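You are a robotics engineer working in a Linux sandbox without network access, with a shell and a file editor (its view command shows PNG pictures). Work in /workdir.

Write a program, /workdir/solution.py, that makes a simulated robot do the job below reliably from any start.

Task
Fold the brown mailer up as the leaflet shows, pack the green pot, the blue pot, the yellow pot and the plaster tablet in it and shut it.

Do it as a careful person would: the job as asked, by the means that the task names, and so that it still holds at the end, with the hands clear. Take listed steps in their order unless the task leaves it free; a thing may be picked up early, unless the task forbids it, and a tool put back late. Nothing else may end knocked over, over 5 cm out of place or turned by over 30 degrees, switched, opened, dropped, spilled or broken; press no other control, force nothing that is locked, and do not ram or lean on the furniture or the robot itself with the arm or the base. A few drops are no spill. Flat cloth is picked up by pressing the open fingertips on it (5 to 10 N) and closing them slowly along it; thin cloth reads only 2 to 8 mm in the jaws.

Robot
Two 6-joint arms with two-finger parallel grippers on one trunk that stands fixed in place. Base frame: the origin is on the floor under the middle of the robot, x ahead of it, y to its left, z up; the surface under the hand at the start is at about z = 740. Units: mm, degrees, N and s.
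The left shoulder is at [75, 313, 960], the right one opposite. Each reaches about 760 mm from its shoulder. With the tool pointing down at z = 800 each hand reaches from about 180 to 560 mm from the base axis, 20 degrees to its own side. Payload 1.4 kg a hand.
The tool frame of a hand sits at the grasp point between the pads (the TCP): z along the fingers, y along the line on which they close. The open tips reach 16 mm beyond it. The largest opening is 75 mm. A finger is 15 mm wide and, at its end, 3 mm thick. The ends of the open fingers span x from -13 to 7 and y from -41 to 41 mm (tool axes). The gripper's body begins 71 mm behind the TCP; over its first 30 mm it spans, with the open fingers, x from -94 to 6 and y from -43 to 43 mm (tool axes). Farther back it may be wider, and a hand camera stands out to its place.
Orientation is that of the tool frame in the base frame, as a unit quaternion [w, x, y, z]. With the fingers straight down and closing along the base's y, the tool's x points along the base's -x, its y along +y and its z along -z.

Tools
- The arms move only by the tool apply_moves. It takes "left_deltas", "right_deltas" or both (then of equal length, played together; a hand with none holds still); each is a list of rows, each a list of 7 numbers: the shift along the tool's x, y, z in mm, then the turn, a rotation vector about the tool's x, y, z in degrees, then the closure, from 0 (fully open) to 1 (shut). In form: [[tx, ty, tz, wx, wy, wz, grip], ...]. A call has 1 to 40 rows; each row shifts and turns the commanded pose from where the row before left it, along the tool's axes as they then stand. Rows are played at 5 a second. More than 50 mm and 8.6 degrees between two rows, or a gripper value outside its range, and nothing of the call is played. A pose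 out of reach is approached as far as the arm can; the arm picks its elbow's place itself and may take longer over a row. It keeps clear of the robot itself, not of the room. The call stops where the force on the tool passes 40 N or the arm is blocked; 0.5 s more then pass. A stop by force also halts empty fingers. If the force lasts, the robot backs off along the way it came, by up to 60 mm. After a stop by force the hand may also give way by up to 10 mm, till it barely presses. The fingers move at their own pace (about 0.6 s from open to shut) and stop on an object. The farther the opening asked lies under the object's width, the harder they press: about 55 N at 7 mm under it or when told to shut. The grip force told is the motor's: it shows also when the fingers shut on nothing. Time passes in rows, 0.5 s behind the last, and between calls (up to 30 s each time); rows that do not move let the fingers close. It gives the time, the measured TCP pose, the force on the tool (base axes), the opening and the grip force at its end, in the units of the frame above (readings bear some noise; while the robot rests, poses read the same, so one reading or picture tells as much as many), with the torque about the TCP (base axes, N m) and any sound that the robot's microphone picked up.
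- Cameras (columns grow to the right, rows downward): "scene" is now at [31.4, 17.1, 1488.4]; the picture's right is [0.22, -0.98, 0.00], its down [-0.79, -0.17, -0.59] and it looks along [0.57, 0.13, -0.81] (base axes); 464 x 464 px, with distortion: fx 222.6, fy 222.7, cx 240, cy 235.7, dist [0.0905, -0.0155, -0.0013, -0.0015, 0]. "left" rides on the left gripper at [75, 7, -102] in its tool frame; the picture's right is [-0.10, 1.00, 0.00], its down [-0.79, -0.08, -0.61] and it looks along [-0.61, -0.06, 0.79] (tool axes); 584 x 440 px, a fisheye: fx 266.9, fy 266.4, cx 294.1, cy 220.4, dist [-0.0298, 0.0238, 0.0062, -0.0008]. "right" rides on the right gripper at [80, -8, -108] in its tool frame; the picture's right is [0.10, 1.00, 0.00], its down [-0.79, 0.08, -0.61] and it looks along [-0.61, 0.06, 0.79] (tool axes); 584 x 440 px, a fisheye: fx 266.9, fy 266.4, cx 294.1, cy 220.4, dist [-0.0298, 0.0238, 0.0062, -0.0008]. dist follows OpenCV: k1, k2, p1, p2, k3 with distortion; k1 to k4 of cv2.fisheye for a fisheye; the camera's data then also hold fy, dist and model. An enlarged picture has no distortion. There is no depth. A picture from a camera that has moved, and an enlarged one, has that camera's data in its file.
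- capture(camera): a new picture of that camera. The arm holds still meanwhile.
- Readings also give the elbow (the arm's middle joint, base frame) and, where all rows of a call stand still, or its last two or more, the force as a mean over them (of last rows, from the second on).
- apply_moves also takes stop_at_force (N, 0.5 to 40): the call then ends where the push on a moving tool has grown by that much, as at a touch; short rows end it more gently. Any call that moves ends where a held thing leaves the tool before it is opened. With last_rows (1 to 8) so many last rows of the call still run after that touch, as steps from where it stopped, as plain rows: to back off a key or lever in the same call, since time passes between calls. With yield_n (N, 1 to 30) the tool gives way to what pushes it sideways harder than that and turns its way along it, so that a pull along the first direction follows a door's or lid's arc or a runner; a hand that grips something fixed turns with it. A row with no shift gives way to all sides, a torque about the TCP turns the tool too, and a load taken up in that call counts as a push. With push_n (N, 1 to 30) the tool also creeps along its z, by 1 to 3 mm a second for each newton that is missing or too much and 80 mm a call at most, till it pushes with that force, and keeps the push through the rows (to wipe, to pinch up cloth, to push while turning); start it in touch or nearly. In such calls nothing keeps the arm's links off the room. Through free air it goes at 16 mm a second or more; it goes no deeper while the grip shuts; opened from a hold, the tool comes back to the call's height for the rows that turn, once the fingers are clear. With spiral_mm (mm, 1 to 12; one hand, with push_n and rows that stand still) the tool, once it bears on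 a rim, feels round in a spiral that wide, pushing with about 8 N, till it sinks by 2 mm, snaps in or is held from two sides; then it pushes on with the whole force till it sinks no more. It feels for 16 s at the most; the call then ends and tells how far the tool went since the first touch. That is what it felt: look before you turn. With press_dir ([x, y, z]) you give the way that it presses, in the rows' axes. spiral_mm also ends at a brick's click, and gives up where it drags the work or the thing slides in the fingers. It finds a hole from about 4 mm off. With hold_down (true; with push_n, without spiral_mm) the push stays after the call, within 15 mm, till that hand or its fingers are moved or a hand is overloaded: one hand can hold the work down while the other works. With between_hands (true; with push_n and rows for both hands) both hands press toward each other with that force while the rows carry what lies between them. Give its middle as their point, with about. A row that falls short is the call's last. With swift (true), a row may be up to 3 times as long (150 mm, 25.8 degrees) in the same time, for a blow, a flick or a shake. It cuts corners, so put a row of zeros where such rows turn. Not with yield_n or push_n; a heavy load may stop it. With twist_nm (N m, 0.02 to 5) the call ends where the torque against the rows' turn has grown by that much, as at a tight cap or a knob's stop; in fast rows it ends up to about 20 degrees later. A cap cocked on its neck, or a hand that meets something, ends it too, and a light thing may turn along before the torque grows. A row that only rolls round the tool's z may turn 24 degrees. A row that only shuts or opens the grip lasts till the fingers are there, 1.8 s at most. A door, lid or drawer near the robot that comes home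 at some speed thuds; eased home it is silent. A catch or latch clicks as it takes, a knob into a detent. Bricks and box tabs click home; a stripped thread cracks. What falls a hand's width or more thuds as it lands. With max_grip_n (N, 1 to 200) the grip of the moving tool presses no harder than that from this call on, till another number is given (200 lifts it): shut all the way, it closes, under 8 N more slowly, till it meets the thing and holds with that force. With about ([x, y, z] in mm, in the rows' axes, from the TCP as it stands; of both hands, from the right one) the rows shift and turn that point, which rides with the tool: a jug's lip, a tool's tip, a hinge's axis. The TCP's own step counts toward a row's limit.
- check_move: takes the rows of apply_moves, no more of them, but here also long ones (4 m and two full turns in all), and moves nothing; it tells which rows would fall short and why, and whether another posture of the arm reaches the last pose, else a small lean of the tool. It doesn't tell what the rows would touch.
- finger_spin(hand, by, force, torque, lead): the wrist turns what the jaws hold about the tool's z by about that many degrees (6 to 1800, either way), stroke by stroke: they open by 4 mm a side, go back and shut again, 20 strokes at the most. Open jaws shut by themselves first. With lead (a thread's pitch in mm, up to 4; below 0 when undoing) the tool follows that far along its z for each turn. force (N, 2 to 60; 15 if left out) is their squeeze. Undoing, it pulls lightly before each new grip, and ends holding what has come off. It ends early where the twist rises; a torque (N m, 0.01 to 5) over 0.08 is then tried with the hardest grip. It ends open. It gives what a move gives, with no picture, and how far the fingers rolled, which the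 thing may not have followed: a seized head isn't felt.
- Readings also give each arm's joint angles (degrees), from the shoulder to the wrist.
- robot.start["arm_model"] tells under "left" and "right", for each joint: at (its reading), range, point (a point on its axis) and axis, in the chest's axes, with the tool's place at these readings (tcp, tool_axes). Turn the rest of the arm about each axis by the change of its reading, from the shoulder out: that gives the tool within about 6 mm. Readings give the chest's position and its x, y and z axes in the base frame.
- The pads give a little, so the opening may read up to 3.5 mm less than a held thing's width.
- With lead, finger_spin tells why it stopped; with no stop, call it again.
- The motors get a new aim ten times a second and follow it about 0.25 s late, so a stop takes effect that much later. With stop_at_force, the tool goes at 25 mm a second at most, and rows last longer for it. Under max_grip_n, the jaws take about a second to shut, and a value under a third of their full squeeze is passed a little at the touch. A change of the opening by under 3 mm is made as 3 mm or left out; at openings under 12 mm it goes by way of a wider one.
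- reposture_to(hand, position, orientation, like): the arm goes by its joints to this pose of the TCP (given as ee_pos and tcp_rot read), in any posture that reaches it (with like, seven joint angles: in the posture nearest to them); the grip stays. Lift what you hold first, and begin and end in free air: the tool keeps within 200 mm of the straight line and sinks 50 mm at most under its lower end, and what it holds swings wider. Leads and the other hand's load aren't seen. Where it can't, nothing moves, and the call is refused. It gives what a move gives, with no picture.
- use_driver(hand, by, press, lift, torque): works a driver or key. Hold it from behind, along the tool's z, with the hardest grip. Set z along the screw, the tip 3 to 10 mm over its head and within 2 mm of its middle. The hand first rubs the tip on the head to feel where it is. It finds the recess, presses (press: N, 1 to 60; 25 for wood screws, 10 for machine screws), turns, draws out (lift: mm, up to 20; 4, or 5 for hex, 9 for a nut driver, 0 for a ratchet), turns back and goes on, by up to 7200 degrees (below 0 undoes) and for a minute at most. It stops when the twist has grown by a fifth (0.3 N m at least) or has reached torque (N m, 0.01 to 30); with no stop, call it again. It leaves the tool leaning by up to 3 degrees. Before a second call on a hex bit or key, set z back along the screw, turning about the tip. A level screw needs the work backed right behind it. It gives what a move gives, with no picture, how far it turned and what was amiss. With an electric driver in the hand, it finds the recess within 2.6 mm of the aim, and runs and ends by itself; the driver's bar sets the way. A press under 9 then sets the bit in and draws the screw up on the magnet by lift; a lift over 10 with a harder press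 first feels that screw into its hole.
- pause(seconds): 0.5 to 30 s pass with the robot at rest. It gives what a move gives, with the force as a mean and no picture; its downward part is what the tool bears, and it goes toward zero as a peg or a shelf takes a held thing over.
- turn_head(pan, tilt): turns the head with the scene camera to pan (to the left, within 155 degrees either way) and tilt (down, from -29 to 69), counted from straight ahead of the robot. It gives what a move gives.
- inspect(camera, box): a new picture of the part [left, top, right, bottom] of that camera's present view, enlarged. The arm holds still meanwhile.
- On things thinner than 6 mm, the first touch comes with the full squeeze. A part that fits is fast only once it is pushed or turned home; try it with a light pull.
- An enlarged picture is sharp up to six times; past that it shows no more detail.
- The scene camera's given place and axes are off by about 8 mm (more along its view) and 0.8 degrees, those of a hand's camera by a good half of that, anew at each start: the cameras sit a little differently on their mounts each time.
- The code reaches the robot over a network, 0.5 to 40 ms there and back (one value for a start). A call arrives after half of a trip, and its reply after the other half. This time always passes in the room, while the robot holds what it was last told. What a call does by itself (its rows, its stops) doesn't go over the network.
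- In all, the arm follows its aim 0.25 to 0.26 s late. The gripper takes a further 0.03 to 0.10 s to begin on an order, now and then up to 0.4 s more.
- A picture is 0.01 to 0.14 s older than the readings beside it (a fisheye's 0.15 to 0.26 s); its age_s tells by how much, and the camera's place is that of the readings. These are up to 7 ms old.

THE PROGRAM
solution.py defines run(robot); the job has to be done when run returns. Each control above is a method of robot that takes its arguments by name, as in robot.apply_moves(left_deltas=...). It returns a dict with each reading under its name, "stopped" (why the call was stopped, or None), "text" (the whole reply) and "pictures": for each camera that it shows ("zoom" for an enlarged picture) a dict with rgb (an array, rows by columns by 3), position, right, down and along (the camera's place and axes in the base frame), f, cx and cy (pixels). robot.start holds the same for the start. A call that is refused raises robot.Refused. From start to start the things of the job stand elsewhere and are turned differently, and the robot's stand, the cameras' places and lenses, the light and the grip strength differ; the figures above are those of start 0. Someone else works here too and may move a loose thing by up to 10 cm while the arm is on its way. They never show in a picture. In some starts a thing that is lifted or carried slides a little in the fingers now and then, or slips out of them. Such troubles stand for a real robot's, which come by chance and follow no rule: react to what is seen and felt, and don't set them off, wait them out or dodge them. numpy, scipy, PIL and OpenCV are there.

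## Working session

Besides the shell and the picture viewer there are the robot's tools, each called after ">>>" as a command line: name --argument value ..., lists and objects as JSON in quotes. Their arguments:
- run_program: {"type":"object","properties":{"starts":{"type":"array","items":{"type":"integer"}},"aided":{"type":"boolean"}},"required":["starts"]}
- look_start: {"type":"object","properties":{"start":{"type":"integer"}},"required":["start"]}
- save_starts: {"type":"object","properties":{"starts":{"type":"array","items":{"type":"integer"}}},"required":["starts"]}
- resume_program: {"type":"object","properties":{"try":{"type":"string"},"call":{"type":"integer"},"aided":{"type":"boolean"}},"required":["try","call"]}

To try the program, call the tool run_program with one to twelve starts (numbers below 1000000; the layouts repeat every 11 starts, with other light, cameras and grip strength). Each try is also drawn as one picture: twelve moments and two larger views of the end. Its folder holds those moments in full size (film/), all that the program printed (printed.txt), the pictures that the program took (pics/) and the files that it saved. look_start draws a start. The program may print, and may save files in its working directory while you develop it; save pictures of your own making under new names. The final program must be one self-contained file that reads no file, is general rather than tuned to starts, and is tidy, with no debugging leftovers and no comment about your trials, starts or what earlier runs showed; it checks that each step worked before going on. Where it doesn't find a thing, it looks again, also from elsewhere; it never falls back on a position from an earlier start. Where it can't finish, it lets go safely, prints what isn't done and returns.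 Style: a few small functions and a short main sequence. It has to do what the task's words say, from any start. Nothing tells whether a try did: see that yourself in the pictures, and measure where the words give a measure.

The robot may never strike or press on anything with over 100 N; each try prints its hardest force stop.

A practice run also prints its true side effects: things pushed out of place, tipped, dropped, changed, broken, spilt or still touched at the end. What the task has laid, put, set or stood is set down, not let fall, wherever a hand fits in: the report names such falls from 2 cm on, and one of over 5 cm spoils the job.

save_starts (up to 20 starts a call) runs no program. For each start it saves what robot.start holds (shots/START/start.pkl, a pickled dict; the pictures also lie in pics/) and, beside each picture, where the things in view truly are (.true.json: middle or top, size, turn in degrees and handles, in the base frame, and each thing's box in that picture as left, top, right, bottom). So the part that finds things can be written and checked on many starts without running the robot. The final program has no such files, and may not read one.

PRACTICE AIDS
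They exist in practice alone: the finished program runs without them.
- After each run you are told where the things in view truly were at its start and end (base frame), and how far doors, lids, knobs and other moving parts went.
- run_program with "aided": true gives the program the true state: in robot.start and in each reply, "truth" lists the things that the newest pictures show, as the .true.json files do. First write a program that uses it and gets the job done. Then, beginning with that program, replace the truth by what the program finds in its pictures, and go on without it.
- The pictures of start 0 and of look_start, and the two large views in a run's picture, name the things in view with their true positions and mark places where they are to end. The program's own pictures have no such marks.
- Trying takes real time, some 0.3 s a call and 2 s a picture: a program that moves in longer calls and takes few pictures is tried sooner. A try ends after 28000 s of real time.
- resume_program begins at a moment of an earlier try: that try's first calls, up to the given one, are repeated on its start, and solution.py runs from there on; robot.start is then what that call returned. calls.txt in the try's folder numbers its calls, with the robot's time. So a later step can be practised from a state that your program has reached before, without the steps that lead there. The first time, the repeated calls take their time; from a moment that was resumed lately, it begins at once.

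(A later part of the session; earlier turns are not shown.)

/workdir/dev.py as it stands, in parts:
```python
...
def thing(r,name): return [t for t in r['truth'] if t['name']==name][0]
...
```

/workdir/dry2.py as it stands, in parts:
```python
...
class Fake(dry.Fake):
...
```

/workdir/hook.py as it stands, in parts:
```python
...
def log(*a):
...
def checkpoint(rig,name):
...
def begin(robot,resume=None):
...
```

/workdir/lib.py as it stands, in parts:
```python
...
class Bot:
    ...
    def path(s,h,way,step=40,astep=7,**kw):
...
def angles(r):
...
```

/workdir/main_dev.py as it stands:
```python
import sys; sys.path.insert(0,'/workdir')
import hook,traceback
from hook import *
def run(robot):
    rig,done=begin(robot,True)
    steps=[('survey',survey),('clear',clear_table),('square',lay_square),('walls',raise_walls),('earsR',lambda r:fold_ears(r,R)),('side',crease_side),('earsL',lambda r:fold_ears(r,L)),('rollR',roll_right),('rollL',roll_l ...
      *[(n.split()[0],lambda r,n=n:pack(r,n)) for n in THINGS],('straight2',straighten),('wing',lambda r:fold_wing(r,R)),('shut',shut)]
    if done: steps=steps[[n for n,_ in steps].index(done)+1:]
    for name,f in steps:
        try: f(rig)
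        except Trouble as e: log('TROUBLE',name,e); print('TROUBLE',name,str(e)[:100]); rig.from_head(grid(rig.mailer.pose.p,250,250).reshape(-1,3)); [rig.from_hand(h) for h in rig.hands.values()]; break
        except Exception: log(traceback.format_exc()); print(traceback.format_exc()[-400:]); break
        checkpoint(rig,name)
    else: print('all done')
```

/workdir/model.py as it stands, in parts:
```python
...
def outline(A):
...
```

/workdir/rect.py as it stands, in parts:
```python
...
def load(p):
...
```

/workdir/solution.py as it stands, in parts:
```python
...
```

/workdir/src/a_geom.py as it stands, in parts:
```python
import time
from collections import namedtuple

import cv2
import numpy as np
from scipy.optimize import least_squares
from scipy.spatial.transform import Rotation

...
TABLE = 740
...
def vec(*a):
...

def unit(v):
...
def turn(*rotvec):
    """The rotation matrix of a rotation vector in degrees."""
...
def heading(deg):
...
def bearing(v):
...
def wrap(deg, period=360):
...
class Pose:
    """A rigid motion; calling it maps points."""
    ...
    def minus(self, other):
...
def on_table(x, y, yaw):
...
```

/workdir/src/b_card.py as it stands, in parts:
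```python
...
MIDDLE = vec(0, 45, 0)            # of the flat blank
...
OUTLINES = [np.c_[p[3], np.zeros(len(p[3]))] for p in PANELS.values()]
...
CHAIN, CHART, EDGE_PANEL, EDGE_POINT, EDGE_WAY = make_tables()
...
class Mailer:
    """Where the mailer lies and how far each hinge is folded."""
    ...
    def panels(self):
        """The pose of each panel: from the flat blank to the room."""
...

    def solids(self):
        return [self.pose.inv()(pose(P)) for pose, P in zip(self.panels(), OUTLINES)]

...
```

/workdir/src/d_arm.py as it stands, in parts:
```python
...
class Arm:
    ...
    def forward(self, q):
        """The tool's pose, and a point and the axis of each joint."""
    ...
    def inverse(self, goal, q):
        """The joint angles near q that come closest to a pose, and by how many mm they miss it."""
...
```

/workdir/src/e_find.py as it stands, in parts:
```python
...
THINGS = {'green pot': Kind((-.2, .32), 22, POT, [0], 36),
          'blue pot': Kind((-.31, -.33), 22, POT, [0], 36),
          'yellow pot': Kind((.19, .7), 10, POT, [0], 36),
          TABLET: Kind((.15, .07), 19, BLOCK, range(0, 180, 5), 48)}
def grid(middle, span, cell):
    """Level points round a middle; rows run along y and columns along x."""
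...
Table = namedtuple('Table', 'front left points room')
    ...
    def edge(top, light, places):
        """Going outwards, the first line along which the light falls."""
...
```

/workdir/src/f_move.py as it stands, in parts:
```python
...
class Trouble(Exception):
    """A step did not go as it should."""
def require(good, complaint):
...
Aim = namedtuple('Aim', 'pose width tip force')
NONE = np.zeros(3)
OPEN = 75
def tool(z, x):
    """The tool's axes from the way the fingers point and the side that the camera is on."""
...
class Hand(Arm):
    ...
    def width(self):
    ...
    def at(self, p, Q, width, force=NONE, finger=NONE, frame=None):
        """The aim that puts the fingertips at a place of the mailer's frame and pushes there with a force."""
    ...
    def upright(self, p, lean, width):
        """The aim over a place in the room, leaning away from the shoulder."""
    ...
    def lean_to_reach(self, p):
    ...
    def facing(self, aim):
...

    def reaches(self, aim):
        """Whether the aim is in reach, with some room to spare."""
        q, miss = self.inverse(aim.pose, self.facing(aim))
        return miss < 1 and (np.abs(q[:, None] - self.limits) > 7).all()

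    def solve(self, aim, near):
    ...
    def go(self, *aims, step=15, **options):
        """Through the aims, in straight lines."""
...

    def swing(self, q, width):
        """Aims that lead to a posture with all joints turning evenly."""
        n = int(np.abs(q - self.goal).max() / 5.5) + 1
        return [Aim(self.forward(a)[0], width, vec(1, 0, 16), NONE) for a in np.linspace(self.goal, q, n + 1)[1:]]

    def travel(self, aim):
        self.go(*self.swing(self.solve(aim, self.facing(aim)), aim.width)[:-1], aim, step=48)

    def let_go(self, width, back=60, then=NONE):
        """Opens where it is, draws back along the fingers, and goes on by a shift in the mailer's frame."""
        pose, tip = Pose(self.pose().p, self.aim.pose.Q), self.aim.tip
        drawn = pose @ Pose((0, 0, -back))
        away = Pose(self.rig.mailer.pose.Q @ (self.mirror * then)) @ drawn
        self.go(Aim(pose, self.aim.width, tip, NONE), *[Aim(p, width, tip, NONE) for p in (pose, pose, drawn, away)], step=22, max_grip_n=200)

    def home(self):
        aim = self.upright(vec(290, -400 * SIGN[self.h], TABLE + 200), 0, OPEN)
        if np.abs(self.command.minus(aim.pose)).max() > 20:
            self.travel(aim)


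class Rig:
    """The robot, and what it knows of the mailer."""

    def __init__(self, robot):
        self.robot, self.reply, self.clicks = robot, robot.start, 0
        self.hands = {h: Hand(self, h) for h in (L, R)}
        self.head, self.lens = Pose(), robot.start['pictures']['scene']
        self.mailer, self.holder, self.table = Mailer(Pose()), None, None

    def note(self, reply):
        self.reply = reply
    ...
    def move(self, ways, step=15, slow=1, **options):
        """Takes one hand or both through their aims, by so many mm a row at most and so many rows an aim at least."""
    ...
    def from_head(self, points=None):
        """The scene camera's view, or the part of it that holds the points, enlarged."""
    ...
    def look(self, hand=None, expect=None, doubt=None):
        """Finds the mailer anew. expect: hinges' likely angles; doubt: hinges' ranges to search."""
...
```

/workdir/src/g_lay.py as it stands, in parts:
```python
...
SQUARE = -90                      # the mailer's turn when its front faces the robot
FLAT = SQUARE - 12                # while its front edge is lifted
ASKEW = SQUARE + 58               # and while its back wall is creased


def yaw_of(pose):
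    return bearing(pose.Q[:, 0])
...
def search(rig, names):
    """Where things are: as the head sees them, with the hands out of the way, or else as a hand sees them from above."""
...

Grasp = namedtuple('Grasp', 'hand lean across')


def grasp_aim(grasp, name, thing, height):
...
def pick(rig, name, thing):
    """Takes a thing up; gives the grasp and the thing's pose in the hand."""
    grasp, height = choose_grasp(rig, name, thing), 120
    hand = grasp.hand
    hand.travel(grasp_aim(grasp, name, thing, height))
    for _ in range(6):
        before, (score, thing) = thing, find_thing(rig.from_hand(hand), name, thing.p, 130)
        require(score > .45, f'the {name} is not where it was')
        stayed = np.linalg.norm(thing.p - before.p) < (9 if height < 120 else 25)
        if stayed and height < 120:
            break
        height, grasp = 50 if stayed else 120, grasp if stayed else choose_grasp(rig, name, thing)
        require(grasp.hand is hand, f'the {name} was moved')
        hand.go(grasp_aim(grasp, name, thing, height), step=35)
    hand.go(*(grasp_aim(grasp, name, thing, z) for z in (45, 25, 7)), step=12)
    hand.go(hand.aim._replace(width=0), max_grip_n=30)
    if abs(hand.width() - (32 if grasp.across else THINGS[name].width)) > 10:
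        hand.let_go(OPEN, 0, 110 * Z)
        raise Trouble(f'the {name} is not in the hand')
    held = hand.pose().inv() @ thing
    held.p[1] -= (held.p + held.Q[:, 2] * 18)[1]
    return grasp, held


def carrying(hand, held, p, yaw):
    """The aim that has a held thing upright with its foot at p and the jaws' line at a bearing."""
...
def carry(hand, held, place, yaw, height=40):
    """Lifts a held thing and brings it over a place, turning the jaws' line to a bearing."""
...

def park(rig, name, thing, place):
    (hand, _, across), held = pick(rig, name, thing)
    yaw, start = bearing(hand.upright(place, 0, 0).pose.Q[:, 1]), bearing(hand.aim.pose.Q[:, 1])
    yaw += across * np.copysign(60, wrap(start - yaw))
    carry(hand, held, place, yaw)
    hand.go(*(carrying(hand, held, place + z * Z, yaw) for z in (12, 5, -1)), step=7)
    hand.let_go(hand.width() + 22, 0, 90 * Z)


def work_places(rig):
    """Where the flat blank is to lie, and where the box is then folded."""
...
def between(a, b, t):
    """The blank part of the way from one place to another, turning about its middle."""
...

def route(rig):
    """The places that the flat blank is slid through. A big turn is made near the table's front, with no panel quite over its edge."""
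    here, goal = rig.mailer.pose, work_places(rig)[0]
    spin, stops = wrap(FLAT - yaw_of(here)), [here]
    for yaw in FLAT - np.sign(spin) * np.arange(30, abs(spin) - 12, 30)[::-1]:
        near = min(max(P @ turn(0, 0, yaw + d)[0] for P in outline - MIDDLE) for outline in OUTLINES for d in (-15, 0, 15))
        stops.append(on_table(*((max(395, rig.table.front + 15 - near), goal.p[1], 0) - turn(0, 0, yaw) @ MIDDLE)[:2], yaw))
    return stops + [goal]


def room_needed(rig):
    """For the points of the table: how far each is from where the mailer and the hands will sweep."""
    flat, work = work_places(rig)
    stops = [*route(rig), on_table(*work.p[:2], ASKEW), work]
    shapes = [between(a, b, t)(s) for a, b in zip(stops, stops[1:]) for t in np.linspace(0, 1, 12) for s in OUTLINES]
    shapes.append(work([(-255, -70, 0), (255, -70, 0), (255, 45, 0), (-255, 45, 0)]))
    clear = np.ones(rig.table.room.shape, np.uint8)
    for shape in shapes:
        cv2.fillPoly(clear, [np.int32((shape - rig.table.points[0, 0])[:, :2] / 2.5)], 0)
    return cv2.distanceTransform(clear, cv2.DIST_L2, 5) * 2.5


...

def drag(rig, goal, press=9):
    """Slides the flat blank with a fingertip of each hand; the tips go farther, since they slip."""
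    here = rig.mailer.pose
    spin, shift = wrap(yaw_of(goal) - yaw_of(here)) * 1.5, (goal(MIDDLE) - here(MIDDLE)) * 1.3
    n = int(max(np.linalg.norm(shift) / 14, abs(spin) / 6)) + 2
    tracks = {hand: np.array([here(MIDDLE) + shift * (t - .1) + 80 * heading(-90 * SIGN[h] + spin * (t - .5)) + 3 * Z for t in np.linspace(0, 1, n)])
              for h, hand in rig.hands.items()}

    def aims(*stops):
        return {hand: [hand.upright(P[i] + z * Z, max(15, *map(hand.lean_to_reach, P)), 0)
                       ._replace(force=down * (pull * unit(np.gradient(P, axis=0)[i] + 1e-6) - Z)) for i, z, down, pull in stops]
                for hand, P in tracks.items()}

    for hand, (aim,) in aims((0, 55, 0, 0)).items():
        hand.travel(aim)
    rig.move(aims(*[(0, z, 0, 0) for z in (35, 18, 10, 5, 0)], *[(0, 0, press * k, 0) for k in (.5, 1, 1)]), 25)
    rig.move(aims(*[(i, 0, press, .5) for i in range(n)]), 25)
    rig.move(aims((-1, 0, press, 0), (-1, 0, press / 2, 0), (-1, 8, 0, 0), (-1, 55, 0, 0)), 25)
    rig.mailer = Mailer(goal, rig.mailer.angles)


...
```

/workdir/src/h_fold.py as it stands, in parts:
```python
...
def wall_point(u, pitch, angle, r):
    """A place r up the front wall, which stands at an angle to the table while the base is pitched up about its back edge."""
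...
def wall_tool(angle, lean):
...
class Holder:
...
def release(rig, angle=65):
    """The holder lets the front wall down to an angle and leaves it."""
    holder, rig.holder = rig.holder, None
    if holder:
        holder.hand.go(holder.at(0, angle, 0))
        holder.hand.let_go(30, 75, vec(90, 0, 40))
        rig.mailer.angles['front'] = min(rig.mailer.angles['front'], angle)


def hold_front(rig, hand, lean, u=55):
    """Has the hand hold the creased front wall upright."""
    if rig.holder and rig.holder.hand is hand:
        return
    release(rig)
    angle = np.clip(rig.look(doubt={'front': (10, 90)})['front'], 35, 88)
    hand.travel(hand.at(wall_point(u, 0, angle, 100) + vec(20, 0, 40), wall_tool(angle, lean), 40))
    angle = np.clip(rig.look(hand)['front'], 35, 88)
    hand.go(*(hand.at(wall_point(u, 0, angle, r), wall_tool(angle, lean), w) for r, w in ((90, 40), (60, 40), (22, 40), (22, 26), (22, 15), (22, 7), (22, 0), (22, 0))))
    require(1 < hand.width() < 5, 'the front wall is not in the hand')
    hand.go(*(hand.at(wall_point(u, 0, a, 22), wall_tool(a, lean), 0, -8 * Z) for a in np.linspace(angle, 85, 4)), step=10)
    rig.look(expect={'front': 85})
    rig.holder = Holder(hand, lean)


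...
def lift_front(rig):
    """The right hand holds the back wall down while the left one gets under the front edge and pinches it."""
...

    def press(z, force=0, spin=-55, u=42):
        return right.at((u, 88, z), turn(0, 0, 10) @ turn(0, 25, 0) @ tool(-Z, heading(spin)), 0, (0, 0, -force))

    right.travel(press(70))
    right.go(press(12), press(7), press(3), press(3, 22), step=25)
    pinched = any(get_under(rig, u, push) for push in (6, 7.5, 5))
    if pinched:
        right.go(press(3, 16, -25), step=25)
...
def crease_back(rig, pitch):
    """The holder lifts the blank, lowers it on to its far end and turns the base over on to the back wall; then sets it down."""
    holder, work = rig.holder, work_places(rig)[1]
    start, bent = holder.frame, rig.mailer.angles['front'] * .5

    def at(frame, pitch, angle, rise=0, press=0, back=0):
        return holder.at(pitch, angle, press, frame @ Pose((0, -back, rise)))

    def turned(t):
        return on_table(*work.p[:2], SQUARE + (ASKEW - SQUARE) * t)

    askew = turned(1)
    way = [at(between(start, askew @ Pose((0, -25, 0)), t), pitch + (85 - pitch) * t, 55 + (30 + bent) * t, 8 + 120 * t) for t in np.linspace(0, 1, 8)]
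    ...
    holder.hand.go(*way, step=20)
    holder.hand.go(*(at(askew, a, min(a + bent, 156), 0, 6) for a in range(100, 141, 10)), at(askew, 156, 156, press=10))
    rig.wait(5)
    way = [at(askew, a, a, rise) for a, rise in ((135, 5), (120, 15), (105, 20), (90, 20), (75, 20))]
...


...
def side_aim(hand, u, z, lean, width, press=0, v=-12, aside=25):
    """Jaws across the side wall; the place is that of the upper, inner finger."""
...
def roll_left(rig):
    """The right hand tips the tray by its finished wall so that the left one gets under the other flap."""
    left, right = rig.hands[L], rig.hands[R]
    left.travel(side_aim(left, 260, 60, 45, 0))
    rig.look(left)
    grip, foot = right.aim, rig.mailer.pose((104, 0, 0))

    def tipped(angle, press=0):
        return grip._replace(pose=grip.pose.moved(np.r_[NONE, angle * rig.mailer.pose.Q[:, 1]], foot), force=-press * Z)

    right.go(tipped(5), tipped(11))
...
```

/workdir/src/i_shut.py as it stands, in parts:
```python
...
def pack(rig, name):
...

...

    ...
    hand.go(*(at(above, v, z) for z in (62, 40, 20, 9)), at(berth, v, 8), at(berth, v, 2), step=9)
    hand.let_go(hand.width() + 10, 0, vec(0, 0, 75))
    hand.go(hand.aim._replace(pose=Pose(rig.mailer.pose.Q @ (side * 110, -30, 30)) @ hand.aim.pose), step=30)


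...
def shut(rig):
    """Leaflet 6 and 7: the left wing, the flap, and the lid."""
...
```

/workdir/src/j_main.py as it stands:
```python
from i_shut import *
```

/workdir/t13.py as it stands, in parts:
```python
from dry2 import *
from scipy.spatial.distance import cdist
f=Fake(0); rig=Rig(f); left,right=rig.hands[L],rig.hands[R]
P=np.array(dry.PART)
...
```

```bash
cd /workdir; cp -r src src_072; python3 - <<'E'
import re
def sub(f,a,b):
    s=open(f).read(); assert s.count(a)==1,(f,a,s.count(a)); open(f,'w').write(s.replace(a,b))
sub('src/a_geom.py',"from scipy.spatial.transform","from scipy.spatial.distance import cdist\nfrom scipy.spatial.transform")
sub('src/b_card.py','''    def solids(self):''','''    def points(self):
        return np.vstack([pose(EDGE_POINT[EDGE_PANEL == k][::2]) for k, pose in enumerate(self.panels())])

    def solids(self):''')
s=open('src/f_move.py').read()
a=s.index('    def swing(self, q, width):'); b=s.index('    def let_go(')
s=s[:a]+'''    def swing(self, q, width):
        """Goes to a posture with all joints turning evenly, but high enough to clear the mailer and the things."""
        postures, card, floor = np.linspace(self.goal, q, int(np.abs(q - self.goal).max() / 5.5) + 2), self.rig.mailer.points(), TABLE + 110
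        poses = [self.forward(a)[0] for a in postures]
        for a, pose in zip(postures, poses):
            spheres = self.spheres(a, max(width, self.width()))
            for rise in range(0, 160, 20):
                if (cdist(spheres[:, :3] + rise * Z, card).min(1) > spheres[:, 3] + 18).all():
                    break
                floor = max(floor, pose.p[2] + rise + 20)
        return [Aim(Pose(max(0, floor - pose.p[2]) * Z) @ pose, width, vec(1, 0, 16), NONE) for pose in poses]

    def travel(self, aim):
        self.go(*self.swing(self.solve(aim, self.facing(aim)), aim.width), aim, step=48)

'''+s[b:]
s=s.replace('''"""Goes to a posture with''','''"""Aims that lead to a posture with''')
open('src/f_move.py','w').write(s)
sub('src/h_fold.py','''vec(90, 0, 40))
        rig.mailer.angles['front'] = min(rig.mailer.angles['front'], angle)
''','''vec(90, 0, 40))
        rig.mailer.angles['front'] = min(rig.mailer.angles['front'], angle)
        holder.hand.home()
''')
sub('src/h_fold.py','''    def press(z, force=0, spin=-55, u=42):
        return right.at((u, 88, z), turn(0, 0, 10) @ turn(0, 25, 0) @ tool(-Z, heading(spin)), 0, (0, 0, -force))

''','''    def press(z, force=0, spin=-55, u=42):
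        return right.at((u, 88, z), turn(tilt, 0, 0) @ turn(0, 0, 10) @ turn(0, 25, 0) @ tool(-Z, heading(spin)), 0, (0, 0, -force))

    for tilt in range(0, 41, 4):
        if all(right.reaches(press(-20, 0, spin)) for spin in (-55, -25)):
            break
''')
sub('src/h_fold.py',"at(askew, 156, 156, press=10))","at(askew, 147, 156, press=7))")
s=open('src/g_lay.py').read()
a=s.index('def route(rig):'); b=s.index('def room_needed')
s=s[:a]+'''def route(rig):
    """The places that the flat blank is slid through. A big turn is made near the table's front, with no panel quite over its edge."""
    here, goal = rig.mailer.pose, work_places(rig)[0]
    spin, stops = wrap(FLAT - yaw_of(here)), [here]
    for yaw in FLAT - np.sign(spin) * np.arange(30, abs(spin) - 12, 30)[::-1]:
        near = min(max(P @ turn(0, 0, yaw + d)[0] for P in outline - MIDDLE) for outline in OUTLINES for d in (-15, 0, 15))
        stops.append(on_table(*((max(395, rig.table.front + 15 - near), goal.p[1], 0) - turn(0, 0, yaw) @ MIDDLE)[:2], yaw))
    return through(*stops, goal)


'''+s[b:]
s=s.replace('''def route(rig):''','''def through(*stops):
    return [stops[0]] + [between(a, b, t) for a, b in zip(stops, stops[1:]) for t in np.linspace(0, 1, 7)[1:]]


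def route(rig):''')
s=s.replace('''    stops = [*route(rig), on_table(*work.p[:2], ASKEW), work]
    shapes = [between(a, b, t)(s) for a, b in zip(stops, stops[1:]) for t in np.linspace(0, 1, 12) for s in OUTLINES]
''','''    shapes = [place(s) for place in route(rig) + through(flat, on_table(*work.p[:2], ASKEW), work) for s in OUTLINES]
''')
a=s.index('def drag(')
s=s[:a]+'''def slide(rig, way, press=3):
    """Slides the flat blank along a way, as far as the arms can, between two fingertips set into opposite nooks of its outline."""
    def followed(pair):
        for i, place in enumerate(way):
            P = place(np.array(pair)[:, 0])
            skew = abs(wrap(bearing(P[0] - P[1]) - 90))
            if (skew > 56 or P[:, 0].min() < rig.table.front + 22 or P[:, 1].max() > rig.table.left - 25
                    or max(hand.lean_to_reach(p) for hand, p in zip(rig.hands.values(), P)) > 42):
                return i, 0
        return len(way), -skew

    def aims(*stops):
        ways = {}
        for hand, (nook, out) in zip(rig.hands.values(), pair):
            track = np.array([place(nook) for place in way])
            ahead = unit(np.gradient(track, axis=0) + 1e-6)
            ways[hand] = [hand.upright(way[i](nook + gap * out + z * Z), max(20, hand.lean_to_reach(track[i]) + 3), 0)
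                          ._replace(force=down * (pull * ahead[i] - Z)) for i, gap, z, down, pull in stops]
        return ways

    pair = max((pair[::k] for pair in NOOKS for k in (1, -1)), key=followed)
    way = way[:followed(pair)[0]]
    require(len(way) > 1, 'the mailer lies out of reach')
    for hand, (aim,) in aims((0, 18, 55, 0, 0)).items():
        hand.travel(aim)
    rig.move(aims(*[(0, 18, z, 0, 0) for z in (35, 20, 12, 7, 3, 0)], (0, 18, 0, press / 2, 0), (0, 18, 0, press, 0), (0, 8, 0, press, 0), (0, -2, 0, press, 0)), 25)
    rig.move(aims(*[(i, -2, 0, press, .5) for i in range(len(way))], (-1, -2, 0, press, .5)), 13)
    rig.mailer = Mailer(way[-1], rig.mailer.angles)
    rig.move(aims((-1, 8, 0, press, 0), (-1, 14, 8, 0, 0), (-1, 18, 55, 0, 0)), 25)


def lay_square(rig):
    """Brings the flat blank in front of the robot, with its lid at the far side."""
    for _ in range(9):
        rig.look()
        way = route(rig)
        off = way[0].minus(way[-1])
        if abs(off[0]) < 12 and abs(off[1]) < 22 and abs(off[5]) < 5:
            return
        slide(rig, way)
    raise Trouble('the mailer does not slide')
'''
s=s.replace('''ASKEW = SQUARE + 58               # and while its back wall is creased
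''','''ASKEW = SQUARE + 58               # and while its back wall is creased
NOOKS = [[np.array([(-150, -54, 0), (-.7, -.7, 0)]) * (s, 1, 1), np.array(other) * (s, 1, 1)]      # pairs of (place, way out)
         for other in ([(150, 54, 0), (.7, .7, 0)], [(93, 194, 0), (.8, .6, 0)]) for s in (1, -1)]
''')
open('src/g_lay.py','w').write(s)
E
cat > t14.py <<'E'
from dry2 import *
LAY={0:(416,61,-94,275,420),1:(437,119,-81,315,475),2:(436,67,-69,255,410),3:(546,142,94,315,400),4:(490,81,-116,365,470),5:(441,-25,-90,320,340),6:(400,-26,-118,220,365),7:(482,59,135,300,300),8:(362,94,-127,225,420),9:(374,130,-73,230,460),10:(557,-10,61,260,300)}
s0=G.slide
def sl(rig,way):
    s0(rig,way); print('   slid to',np.round([*rig.mailer.pose(MIDDLE)[:2],yaw_of(rig.mailer.pose)]),rig.robot.t)
G.slide=sl
for k,(x,y,yaw,fr,le) in LAY.items():
    f=Fake(0); f.phys=False; rig=Rig(f); rig.table=Table(fr,le,None,None); rig.mailer=Mailer(on_table(x,y,yaw)); print(k)
    for h in rig.hands.values(): h.home()
    try: lay_square(rig); lift_front(rig)
    except Trouble as e: print('TROUBLE',e)
E
python3 t14.py
```

```text
0
   slid to [ 444.   31. -102.] 16.7
1
   slid to [ 484.   31. -102.] 19.099999999999998
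TROUBLE a place is out of reach
2
   slid to [ 444.   31. -102.] 19.3
3
   slid to [491.  40. 178.] 24.4
   slid to [ 484.   31. -102.] 42.300000000000004
TROUBLE a place is out of reach
4
   slid to [ 534.   31. -102.] 16.1
TROUBLE a place is out of reach
5
   slid to [ 489.  -24. -102.] 16.3
6
   slid to [ 444.    1. -102.] 16.7
7
   slid to [476. -30. 178.] 18.7
   slid to [ 469.  -39. -102.] 36.800000000000004
8
   slid to [ 444.   31. -102.] 18.1
9
   cmd  slide 246 {'left plate': -7}
   cmd  slide 247 {'left plate': -7}
   slid to [ 444.   31. -102.] 18.9
10
   slid to [432. -30.   3.] 22.1
   slid to [438. -38. -97.] 42.900000000000006
   slid to [ 444.  -39. -102.] 55.00000000000001
```

```bash
cd /workdir; cat > t15.py <<'E'
from dry2 import *
f=Fake(0); rig=Rig(f); left,right=rig.hands[L],rig.hands[R]
for x,y in((400,40),(440,40),(490,40),(502,60),(450,-30)):
  rig.mailer=Mailer(on_table(x,y,-102))
  for tilt in range(0,41,8):
    o=[]
    for spin in(-55,-25,0):
        a=right.at((42,88,3),turn(tilt,0,0)@turn(0,0,10)@turn(0,25,0)@tool(-Z,heading(spin)),0,(0,0,-22))
        q,m=right.inverse(a.pose,right.facing(a)); o.append((np.round(q).astype(int).tolist(),round(m)))
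    print(x,y,tilt,o)
E
python3 t15.py
```

```text
400 40 0 [([27, 62, 62, 43, 68, -4], 0), ([29, 59, 67, 40, 69, -32], 0), ([30, 56, 74, 36, 69, -55], 0)]
400 40 8 [([28, 56, 75, 30, 74, -4], 0), ([31, 53, 79, 28, 74, -31], 0), ([33, 50, 85, 25, 75, -55], 0)]
400 40 16 [([30, 50, 86, 19, 79, -4], 0), ([33, 49, 89, 17, 80, -31], 0), ([35, 47, 94, 14, 81, -55], 0)]
400 40 24 [([33, 47, 95, 8, 85, -4], 0), ([35, 46, 97, 6, 87, -32], 0), ([37, 45, 101, 3, 88, -55], 0)]
400 40 32 [([35, 44, 103, -3, 91, -6], 0), ([38, 44, 105, -5, 93, -33], 0), ([40, 44, 108, -8, 94, -57], 0)]
400 40 40 [([37, 43, 109, -14, 97, -8], 0), ([40, 44, 111, -16, 99, -35], 0), ([42, 45, 113, -19, 100, -59], 0)]
440 40 0 [([25, 76, 35, 57, 68, -6], 0), ([27, 71, 45, 52, 68, -34], 0), ([28, 65, 56, 46, 69, -57], 0)]
440 40 8 [([26, 65, 57, 40, 73, -6], 0), ([29, 62, 63, 37, 74, -33], 0), ([30, 58, 70, 33, 74, -57], 0)]
440 40 16 [([28, 58, 71, 27, 78, -6], 0), ([31, 56, 75, 24, 79, -34], 0), ([32, 53, 81, 20, 80, -57], 0)]
440 40 24 [([30, 53, 82, 14, 84, -7], 0), ([33, 52, 86, 12, 85, -34], 0), ([34, 50, 90, 9, 86, -58], 0)]
440 40 32 [([32, 50, 92, 3, 89, -8], 0), ([35, 49, 94, 1, 91, -36], 0), ([36, 49, 98, -3, 92, -59], 0)]
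440 40 40 [([34, 48, 99, -9, 95, -10], 0), ([37, 48, 101, -11, 97, -38], 0), ([38, 49, 104, -14, 98, -62], 0)]
490 40 0 [([23, 88, 12, 68, 68, -8], 35), ([25, 91, 3, 73, 68, -36], 26), ([26, 80, 26, 62, 68, -60], 12)]
490 40 8 [([24, 82, 23, 57, 72, -8], 11), ([26, 82, 21, 58, 73, -36], 0), ([27, 72, 43, 47, 73, -60], 0)]
490 40 16 [([26, 71, 44, 40, 77, -8], 0), ([28, 67, 52, 36, 78, -36], 0), ([29, 63, 61, 31, 79, -60], 0)]
490 40 24 [([27, 63, 62, 25, 82, -9], 0), ([30, 61, 67, 22, 84, -37], 0), ([31, 59, 74, 17, 84, -61], 0)]
490 40 32 [([29, 58, 75, 11, 88, -10], 0), ([31, 57, 78, 9, 89, -38], 0), ([33, 56, 83, 5, 90, -62], 0)]
490 40 40 [([31, 55, 84, -2, 93, -12], 0), ([33, 55, 87, -4, 95, -40], 0), ([35, 55, 91, -7, 96, -64], 0)]
502 60 0 [([24, 88, 11, 67, 68, -6], 52), ([26, 87, 12, 66, 68, -34], 41), ([27, 81, 23, 62, 68, -58], 30)]
502 60 8 [([25, 87, 12, 61, 73, -6], 27), ([27, 81, 23, 56, 73, -35], 19), ([29, 88, 9, 64, 74, -58], 3)]
502 60 16 [([27, 86, 14, 55, 78, -7], 1), ([29, 76, 35, 44, 79, -35], 0), ([30, 70, 48, 37, 79, -59], 0)]
502 60 24 [([29, 69, 50, 31, 83, -8], 0), ([31, 66, 56, 27, 84, -36], 0), ([32, 63, 64, 22, 85, -60], 0)]
502 60 32 [([30, 63, 65, 16, 88, -9], 0), ([33, 62, 69, 13, 90, -37], 0), ([34, 60, 75, 9, 91, -61], 0)]
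502 60 40 [([32, 59, 76, 3, 94, -11], 0), ([34, 59, 79, 0, 95, -40], 0), ([36, 59, 83, -3, 96, -64], 0)]
450 -30 0 [([17, 71, 46, 55, 66, -14], 0), ([19, 65, 55, 50, 67, -42], 0), ([21, 60, 64, 45, 67, -65], 0)]
450 -30 8 [([19, 61, 65, 38, 71, -13], 0), ([21, 57, 71, 35, 71, -41], 0), ([22, 54, 78, 31, 72, -65], 0)]
450 -30 16 [([20, 54, 79, 25, 75, -13], 0), ([23, 51, 84, 22, 76, -41], 0), ([24, 49, 90, 18, 77, -65], 0)]
450 -30 24 [([22, 49, 90, 12, 80, -14], 0), ([24, 47, 94, 9, 81, -42], 0), ([26, 46, 99, 5, 82, -65], 0)]
450 -30 32 [([24, 46, 100, -1, 85, -15], 0), ([26, 45, 103, -4, 86, -43], 0), ([28, 44, 107, -7, 87, -66], 0)]
450 -30 40 [([25, 44, 108, -14, 89, -16], 0), ([28, 44, 110, -17, 91, -44], 0), ([30, 45, 114, -20, 92, -68], 0)]
```

```bash
cd /workdir; python3 - <<'E'
def sub(f,a,b):
    s=open(f).read(); assert s.count(a)==1,(f,a,s.count(a)); open(f,'w').write(s.replace(a,b))
sub('src/f_move.py','''    def reaches(self, aim):
        """Whether the aim is in reach, with some room to spare."""
        q, miss = self.inverse(aim.pose, self.facing(aim))
        return miss < 1 and (np.abs(q[:, None] - self.limits) > 7).all()''','''    def reaches(self, aim, elbow=15):
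        """Whether the aim is in reach, with some room to spare and the elbow bent."""
        q, miss = self.inverse(aim.pose, self.facing(aim))
        return miss < 1 and q[2] > elbow and (np.abs(q[:, None] - self.limits) > 7).all()''')
sub('src/h_fold.py',"if all(right.reaches(press(-20, 0, spin)) for spin in (-55, -25)):","if right.reaches(press(3), 50):")
sub('src/g_lay.py',"max(20, hand.lean_to_reach(track[i]) + 3), 0)","max(leans[i], hand.lean_to_reach(track[i]) + 3), 0)")
sub('src/g_lay.py',"""            ahead = unit(np.gradient(track, axis=0) + 1e-6)
""","""            ahead = unit(np.gradient(track, axis=0) + 1e-6)
            leans = np.interp(np.linalg.norm((track - hand.points[0])[:, :2], axis=1), (230, 330), (0, 20))
""")
sub('t14.py',"print('TROUBLE',e)","import traceback; print('TROUBLE',e,[(t.name,t.lineno) for t in traceback.extract_tb(sys.exc_info()[2])])")
E
python3 t14.py | grep -v slid; python3 dry2.py 400 25; python3 dry2.py 435 25;  python3 dry2.py 400 -45
```

```text
0
1
2
3
4
   cmd  get_under 81 {'gap': (-5, 'w1', 'fore', 7)}
   cmd  get_under 85 {'gap': (-6, 'body', 'w1', 3)}
5
6
7
8
9
10
cmd 400.0 25.0 (0, 0, 0) calls 149 time 392
phys 400.0 25.0 (0, 0, 0) calls 149 time 367
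cmd 435.0 25.0 (0, 0, 0) calls 149 time 394
phys 435.0 25.0 (0, 0, 0) calls 149 time 369
cmd 400.0 -45.0 (0, 0, 0) calls 149 time 388
phys 400.0 -45.0 (0, 0, 0) calls 149 time 363
```

```bash
cd /workdir; cp main_dev.py solution.py
```

```text
(no output)
```

>>> resume_program --try "072_start0" --call 128 --aided true

```text
start 0: the program ran to its end; ended at 260 s after 11 calls; force stops 1, the hardest at 40 N; side effects: none; picture: runs/073_start0/film.png
truly, at the start (base frame, mm): brown mailer middle [416.0, 61.0, 741.0], turned -94.0 degrees; green pot middle [593.0, 257.0, 754.0], turned 108.0 degrees; brown mailer inside top [420.0, 60.0, 743.0], turned -94.0 degrees; blue pot middle [528.0, 335.0, 754.0], turned 101.0 degrees; yellow pot middle [586.0, -125.0, 754.0], turned 15.0 degrees; plaster tablet middle [559.0, -211.0, 750.0], turned -95.0 degrees; tall blue weir middle [500.0, -400.0, 784.0], turned -90.0 degrees; middle yellow weir middle [500.0, -440.0, 779.0], turned -90.0 degrees; trap lid middle [388.0, -595.0, 753.0], turned -90.0 degrees; low green weir middle [500.0, -360.0, 774.0], turned -90.0 degrees; trap tank middle [570.0, -609.0, 792.0], turned -90.0 degrees; brown mailer left inner wall middle [428.0, 246.0, 741.0], turned to 0.0 degrees (shut 90.0, open 0.0); brown mailer right inner wall middle [404.0, -125.0, 741.0], turned to 0.0 degrees (shut 90.0, open 0.0); brown mailer left wall top middle [426.0, 218.0, 741.0], turned to 0.0 degrees (shut 90.0, open 0.0); plate middle [680.0, 690.0, 831.0], turned 90.0 degrees; brown mailer left front ear middle [351.0, 186.0, 741.0], turned to -0.0 degrees (shut 90.0, open 0.0)
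truly, at the end (base frame, mm): brown mailer middle [415.0, 35.0, 741.0], turned -88.0 degrees; green pot middle [593.0, 257.0, 754.0], turned 108.0 degrees; brown mailer inside top [419.0, 35.0, 743.0], turned -88.0 degrees; blue pot middle [528.0, 335.0, 754.0], turned 101.0 degrees; plaster tablet middle [559.0, -211.0, 750.0], turned -95.0 degrees; brown mailer right front ear middle [368.0, -63.0, 773.0], turned to 99.1 degrees (shut 90.0, open 0.0); brown mailer front wall middle [349.0, 33.0, 760.0], turned to 46.4 degrees (shut 90.0, open 0.0); brown mailer right outer wall middle [419.0, -86.0, 760.0], turned to 46.5 degrees (shut 90.0, open 0.0); brown mailer right wall top middle [420.0, -105.0, 781.0], turned to 1.4 degrees (shut 90.0, open 0.0); brown mailer right back ear middle [457.0, -64.0, 771.0], turned to 88.6 degrees (shut 90.0, open 0.0); brown mailer right inner wall middle [420.0, -124.0, 802.0], turned to 1.4 degrees (shut 90.0, open 0.0); brown mailer back wall middle [474.0, 37.0, 765.0], turned to 69.0 degrees (shut 90.0, open 0.0); brown mailer left front ear middle [346.0, 154.0, 759.0], turned to 0.0 degrees (shut 90.0, open 0.0); brown mailer lid middle [492.0, 38.0, 836.0], turned to 9.6 degrees (shut 90.0, open 0.0); brown mailer right lid wing middle [495.0, -73.0, 836.0], turned to 1.4 degrees (shut 90.0, open 0.0); brown mailer left outer wall middle [411.0, 164.0, 742.0], turned to 0.6 degrees (shut 90.0, open 0.0)
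truly, parts that move: brown mailer left inner wall turns from 90 (shut) to 0 (open) degrees: 0 at the start, 0 to 0 on the way, -0 at the end; brown mailer right inner wall turns from 90 (shut) to 0 (open) degrees: 0 at the start, 0 to 6.5 on the way, 1.4 at the end; brown mailer left wall top turns from 90 (shut) to 0 (open) degrees: 0 at the start, 0 to 0 on the way, -0 at the end; brown mailer left front ear turns from 90 (shut) to 0 (open) degrees: -0 at the start, -0 to -0 on the way, 0 at the end; brown mailer left outer wall turns from 90 (shut) to 0 (open) degrees: -0 at the start, -1.7 to 0.7 on the way, 0.6 at the end; brown mailer left back ear turns from 90 (shut) to 0 (open) degrees: 0 at the start, -6.3 to 1.6 on the way, -0.5 at the end; brown mailer left lid wing turns from 90 (shut) to 0 (open) degrees: 0 at the start, 0 to 1.5 on the way, 1.4 at the end; brown mailer back wall turns from 90 (shut) to 0 (open) degrees: -0 at the start, -0 to 140.7 on the way, 69 at the end
TROUBLE earsL stopped in row 10 (right hand): the force on the tool passed its limit at 40 N (the readings are fro
```

```bash
cd /workdir; d=$(ls -d runs/* | tail -1); echo $d; cut -c1-165 $d/log.txt
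```

```text
runs/073_start0
128@239 resumed /workdir/runs/072_start0/state_side.pkl
129@240   . release 49 l [ 28 -64  27] off [2 0 3] w2.6 F 2 F64 B69 Rfe99 Rout47
130@243   . release 50 l [158 -91 129] off [ 1 -6 -4] w29.6 F 4 Rbe89
131@250   . release 52 l [ 370 -109  201] off [ 0 -2 -2] w74.6 F 4 F46
132@250 look hold_front - q0.88 [412  34 -89] err [ 1.4  1.4 -0.6] F45 B70? lid10? Rfe98 Rbe89 Rout45
133@256   . hold_front 61 r [  75 -120  112] off [ 1  0 -3] w40.0 F 4 lid10
135@256 look hold_front r q0.72 [412  35 -89] err [ 1.6  2.2 -0.5] F45 B70 lid9 Rfe96/99 Rbe90 Rout45
136@259   . hold_front 63 r [ 55 -65  17] off [-2 -3  2] w40.0 F 0 
136@259 TROUBLE earsL stopped in row 10 (right hand): the force on the tool passed its limit at 40 N (the readings are from after the stop); the commanded pose is no
```

```bash
cd /workdir; python3 - <<'E'
def sub(f,a,b):
    s=open(f).read(); assert s.count(a)==1,(f,a,s.count(a)); open(f,'w').write(s.replace(a,b))
sub('src/h_fold.py','''    hand.go(*(hand.at(wall_point(u, 0, angle, r), wall_tool(angle, lean), w) for r, w in ((90, 40), (60, 40), (22, 40), (22, 26), (22, 15), (22, 7), (22, 0), (22, 0))))
    require(1 < hand.width() < 5, 'the front wall is not in the hand')
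    hand.go(*(hand.at(wall_point(u, 0, a, 22), wall_tool(a, lean), 0, -8 * Z) for a in np.linspace(angle, 85, 4)), step=10)
''','''    steep = max(angle, 68)
    hand.go(*(at(angle, r, 36) for r in (90, 60, 38)), *(at(steep, 22, w) for w in (26, 15, 7, 0, 0)), step=13)
    require(1 < hand.width() < 5, 'the front wall is not in the hand')
    hand.go(*(at(a, 22, 0, 8) for a in np.linspace(steep, 85, 4)), step=10)
''')
sub('src/h_fold.py','''    """Has the hand hold the creased front wall upright."""
''','''    """Has the hand hold the creased front wall upright."""
    def at(angle, r, width, press=0, shift=NONE):
        return hand.at(wall_point(u, 0, angle, r) + shift, wall_tool(angle, lean), width, -press * Z)

''')
sub('src/h_fold.py',"hand.travel(hand.at(wall_point(u, 0, angle, 100) + vec(20, 0, 40), wall_tool(angle, lean), 40))","hand.travel(at(angle, 100, 36, shift=vec(20, 0, 40)))")
# pinch of a finished side wall
sub('src/h_fold.py','''    left, right = rig.hands[L], rig.hands[R]
    left.travel(side_aim(left, 260, 60, 45, 0))
''','''    left, right = rig.hands[L], rig.hands[R]
    if right.width() > 15:
        right.travel(side_aim(right, 81, 100, 5, 36))
        rig.look(right)
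        right.go(*(side_aim(right, u, z, 5, w) for u, z, w in ((81, 70, 36), (81, 16, 36), (86, 14, 24), (93, 13, 12), *[(99, 13, 0)] * 4)), step=10)
        require(5 < right.width() < 12, 'the right wall is not in the hand')
    left.travel(side_aim(left, 260, 60, 45, 0))
''')
sub('src/g_lay.py','''    held.p[1] -= (held.p + held.Q[:, 2] * 18)[1]
    return grasp, held
''','''    held.p[1] -= (held.p + held.Q[:, 2] * 18)[1]
    rig.load = Load(hand, held, thing.p, bearing(hand.aim.pose.Q[:, 1]))
    return grasp, held
''')
sub('src/g_lay.py',"Grasp = namedtuple('Grasp', 'hand lean across')\n","Grasp = namedtuple('Grasp', 'hand lean across')\nLoad = namedtuple('Load', 'hand held place yaw')      # a thing in a hand, and where it came from\n")
sub('src/g_lay.py','''def park(rig, name, thing, place):
''','''def set_down(rig, hand, held, place, yaw):
    hand.go(*(carrying(hand, held, place + z * Z, yaw) for z in (40, 12, 5, -1)), step=7)
    rig.load = None
    hand.let_go(hand.width() + 22, 0, 90 * Z)


def park(rig, name, thing, place):
''')
sub('src/g_lay.py','''    hand.go(*(carrying(hand, held, place + z * Z, yaw) for z in (12, 5, -1)), step=7)
    hand.let_go(hand.width() + 22, 0, 90 * Z)
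''','''    set_down(rig, hand, held, place, yaw)
''')
sub('src/i_shut.py',"    hand.let_go(hand.width() + 10, 0, vec(0, 0, 75))","    rig.load = None\n    hand.let_go(hand.width() + 10, 0, vec(0, 0, 75))")
sub('src/f_move.py',"self.mailer, self.holder, self.table = Mailer(Pose()), None, None","self.mailer, self.holder, self.load, self.table = Mailer(Pose()), None, None, None")
sub('src/f_move.py','''            self.travel(aim)

''','''            self.travel(aim)

    def withdraw(self):
        """Leaves whatever it touches and goes home, where the commanded pose is set anew."""
        if self.aim:
            if self.pose().p[2] < TABLE + 205:
                self.let_go(min(OPEN, self.width() + 24), 80, 40 * Z)
            self.home()
            x, y, z, w = map(float, Rotation.from_matrix(self.command.Q).as_quat())
            self.rig.note(self.rig.robot.reposture_to(hand=self.h, position=self.command.p.tolist(), orientation=[w, x, y, z],
                                                      like=np.insert(self.goal, 2, 0).tolist()))

''')
open('src/j_main.py','w').write('''from i_shut import *

# ---------------------------------------------------------------- the job

def put_back(rig):
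    """Returns a thing that is still in a hand to where it came from."""
    load, rig.load = rig.load, None
    if load and load.hand.width() > 20:
        hand, held = load[:2]
        hand.go(carrying(hand, held, (hand.pose() @ held).p * (1, 1, 0) + (TABLE + 70) * Z, bearing(hand.aim.pose.Q[:, 1])))
        carry(*load, 70)
        set_down(rig, *load)


def lower_mailer(rig):
    """Sets the mailer down if the holder has it lifted."""
    holder, rig.holder = rig.holder, None
    if holder and holder.hand.width() > 1 and holder.hand.pose().p[2] > TABLE + 60:
        holder.go((45, 75, 0), (20, 85, 0), (0, 85, 5))


def make_safe(rig):
    """Sets down what the hands hold and takes them clear."""
    first, second = sorted(rig.hands.values(), key=lambda hand: any(user and user.hand is hand for user in (rig.holder, rig.load)))
    for action in (first.withdraw, lambda: put_back(rig), lambda: lower_mailer(rig), second.withdraw):
        for _ in range(2):
            try:
                action()
                break
            except (Trouble, rig.robot.Refused) as trouble:
                print('while letting go:', trouble)


def attempt(rig, what, step, hinges):
    """Tries a step a few times; after a failure, the hinges that it may have moved are measured anew."""
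    for tries in range(4):
        try:
            if tries and hinges:
                rig.look(doubt=dict.fromkeys(hinges, (0, 125)))
            step(rig)
            return True
        except (Trouble, rig.robot.Refused) as trouble:
            print(f'{what}: {trouble}')
            make_safe(rig)
    return False


def on_side(h, *panels):
    return [f'{h} {panel}' for panel in panels]


WALLS = ['back', 'front']
STEPS = [('finding the mailer', survey, []),
         ('making room', clear_table, []),
         ('raising the front and back walls', raise_walls, WALLS),
         ('folding the right ears in', partial(fold_ears, h=R), WALLS + on_side(R, 'front ear', 'back ear')),
         ('creasing the right wall', crease_side, WALLS + on_side(R, 'outer')),
         ('folding the left ears in', partial(fold_ears, h=L), WALLS + on_side(L, 'front ear', 'back ear')),
         ('rolling the right wall over', roll_right, WALLS + on_side(R, 'outer', 'top', 'inner')),
         ('rolling the left wall over', roll_left, on_side(L, 'outer', 'top', 'inner')),
         ('setting the tray straight', straighten, ['lid']),
         *[(f'packing the {name}', partial(pack, name=name), ['lid']) for name in THINGS],
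         ('setting the tray straight again', straighten, ['lid']),
         ('folding the right wing', partial(fold_wing, h=R), ['lid', 'flap', 'right wing']),
         ('shutting the lid', shut, ['lid', 'flap', 'right wing', 'left wing'])]


def run(robot):
    rig = Rig(robot)
    for i, step in enumerate(STEPS):
        if not attempt(rig, *step):
            print('Not done:', '; '.join(what for what, _, _ in STEPS[i:]))
            return
    print('The mailer is folded, packed and shut.')
''')
sub('src/a_geom.py',"from collections import namedtuple\n","from collections import namedtuple\nfrom functools import partial\n")
open('main_dev.py','w').write('''import sys; sys.path.insert(0,'/workdir')
import hook,traceback
from hook import *
KEYS='survey clear walls earsR side earsL rollR rollL straight green blue yellow tablet straight2 wing shut'.split()
def shots(rig):
    try: rig.from_head(grid(rig.mailer.pose.p,220,220).reshape(-1,3))
    except Exception: pass
def run(robot):
    rig,done=begin(robot,True); fails=[]
    J.print=lambda *a:log('PRINT',str(a)[:200])
    for name,(what,step,hinges) in list(zip(KEYS,STEPS))[KEYS.index(done)+1 if done else 0:]:
        def f(rig):
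            if fails.count(name)>=2: raise SystemExit
            try: step(rig)
            except Trouble as e: fails.append(name); log('TROUBLE',name,str(e)[:90]); shots(rig); raise
        try:
            if not attempt(rig,what,f,hinges): break
        except SystemExit: break
        except Exception: log(traceback.format_exc()); print(traceback.format_exc()[-400:]); break
        checkpoint(rig,name)
    else: print('all done')
    print('last',name,'fails',*fails)
''')
open('lg.py','w').write('''"""python3 lg.py RUN [start|all] [from-step] [to-step] [regex]"""
import sys,glob,re
run=sys.argv[1]; a=sys.argv[2:]+[None]*4
for d in sorted(glob.glob(f'/workdir/runs/{run}_start*'),key=lambda d:int(d.split('start')[1])):
    if a[0] not in(None,'all') and d.split('start')[1] not in a[0].split(','): continue
    L=open(d+'/log.txt').read().split('\\n'); print('#',d.split('/')[-1])
    if not a[1]:
        print(' '.join(l.split()[3]+':'+l.split()[0] for l in L if '== done' in l))
        for l in L:
            if 'TROUBLE' in l or 'leant' in l or 'Error' in l or 'letting go' in l or 'out of reach' in l: print(l[:150])
        continue
    on=a[1]=='-'
    for l in L:
        if on and (not a[3] or re.search(a[3],l)): print(re.sub(r' +',' ',l).replace('[ ','[')[:150])
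        if f'== done {a[1]} ' in l: on=True
        if a[2] and f'== done {a[2]} ' in l: break
''')
E
cat > t16.py <<'E'
from dry2 import *
f=Fake(0); rig=Rig(f); rig.table=Table(275,420,None,None); rig.mailer=Mailer(on_table(400,25,-90))
for h in rig.hands.values(): h.home()
hold_front(rig,rig.hands[L],30,40); make_safe(rig); roll_left(rig); print('ok')
E
python3 t16.py; python3 dry2.py 400 25; cp main_dev.py solution.py
```

```text
   phys hold_front 64 {'left plate': -14, 'left joints': ([70.0, 3.0, 173.0, -50.0, 120.0, -52.0], 0)}
   phys hold_front 67 {'left plate': -19}
cmd 400.0 25.0 (0, 0, 0) calls 149 time 393
phys 400.0 25.0 (0, 0, 0) calls 149 time 367
Traceback (most recent call last):
  File "/workdir/t16.py", line 4, in <module>
    hold_front(rig,rig.hands[L],30,40); make_safe(rig); roll_left(rig); print('ok')
                                                        ~~~~~~~~~^^^^^
  File "/workdir/src/h_fold.py", line 267, in roll_left
    require(5 < right.width() < 12, 'the right wall is not in the hand')
    ~~~~~~~^^^^^^^^^^^^^^^^^^^^^^^^^^^^^^^^^^^^^^^^^^^^^^^^^^^^^^^^^^^^^
  File "/workdir/src/f_move.py", line 11, in require
    raise Trouble(complaint)
f_move.Trouble: the right wall is not in the hand
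```

```bash
cd /workdir; sed -i 's/, 35, 88)/, 46, 88)/' src/h_fold.py; cat > t16.py <<'E'
from dry2 import *
for x,y in((400,25),(385,45),(385,-45)):
  f=Fake(0); rig=Rig(f); rig.table=Table(275,420,None,None); rig.mailer=Mailer(on_table(x,y,-90))
  for h in rig.hands.values(): h.home()
  print(x,y); hold_front(rig,rig.hands[L],30,40); make_safe(rig); hold_front(rig,rig.hands[R],15); make_safe(rig); print('ok')
E
python3 t16.py
```

```text
400 25
   phys hold_front 67 {'left plate': -5}
ok
385 45
   phys hold_front 64 {'left plate': -7}
   phys hold_front 67 {'left plate': -17}
ok
385 -45
   phys hold_front 64 {'left plate': -7}
   phys hold_front 67 {'left plate': -8}
ok
```

```bash
cd /workdir; sed -i 's/, 46, 88)/, 30, 88)/; s/return hand.at(wall_point(u, 0, angle, r) + shift, wall_tool(angle, lean), width, -press \* Z)/return hand.at(wall_point(u, 0, angle, r) + shift, wall_tool(max(angle, 62), lean), width, -press * Z)/; s/hand.travel(at(angle, 100, 36, shift=vec(20, 0, 40)))/hand.travel(at(angle, 70, 36, shift=vec(20, 0, 55)))/; s/hand.go(\*(at(angle, r, 36) for r in (90, 60, 38)), /hand.go(at(angle, 62, 36, shift=vec(8, 0, 25)), at(angle, 52, 36, shift=8 * Z), at(angle, 36, 36), /' src/h_fold.py; sed -n 53,72p src/h_fold.py; python3 t16.py; python3 dry2.py 400 25
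```

```text
def hold_front(rig, hand, lean, u=55):
    """Has the hand hold the creased front wall upright."""
    def at(angle, r, width, press=0, shift=NONE):
        return hand.at(wall_point(u, 0, angle, r) + shift, wall_tool(max(angle, 62), lean), width, -press * Z)

    if rig.holder and rig.holder.hand is hand:
        return
    release(rig)
    angle = np.clip(rig.look(doubt={'front': (10, 90)})['front'], 30, 88)
    hand.travel(at(angle, 70, 36, shift=vec(20, 0, 55)))
    angle = np.clip(rig.look(hand)['front'], 30, 88)
    steep = max(angle, 68)
    hand.go(at(angle, 62, 36, shift=vec(8, 0, 25)), at(angle, 52, 36, shift=8 * Z), at(angle, 36, 36), *(at(steep, 22, w) for w in (26, 15, 7, 0, 0)), step=13)
    require(1 < hand.width() < 5, 'the front wall is not in the hand')
    hand.go(*(at(a, 22, 0, 8) for a in np.linspace(steep, 85, 4)), step=10)
    rig.look(expect={'front': 85})
    rig.holder = Holder(hand, lean)

400 25
ok
385 45
ok
385 -45
ok
cmd 400.0 25.0 (0, 0, 0) calls 149 time 393
phys 400.0 25.0 (0, 0, 0) calls 149 time 367
```

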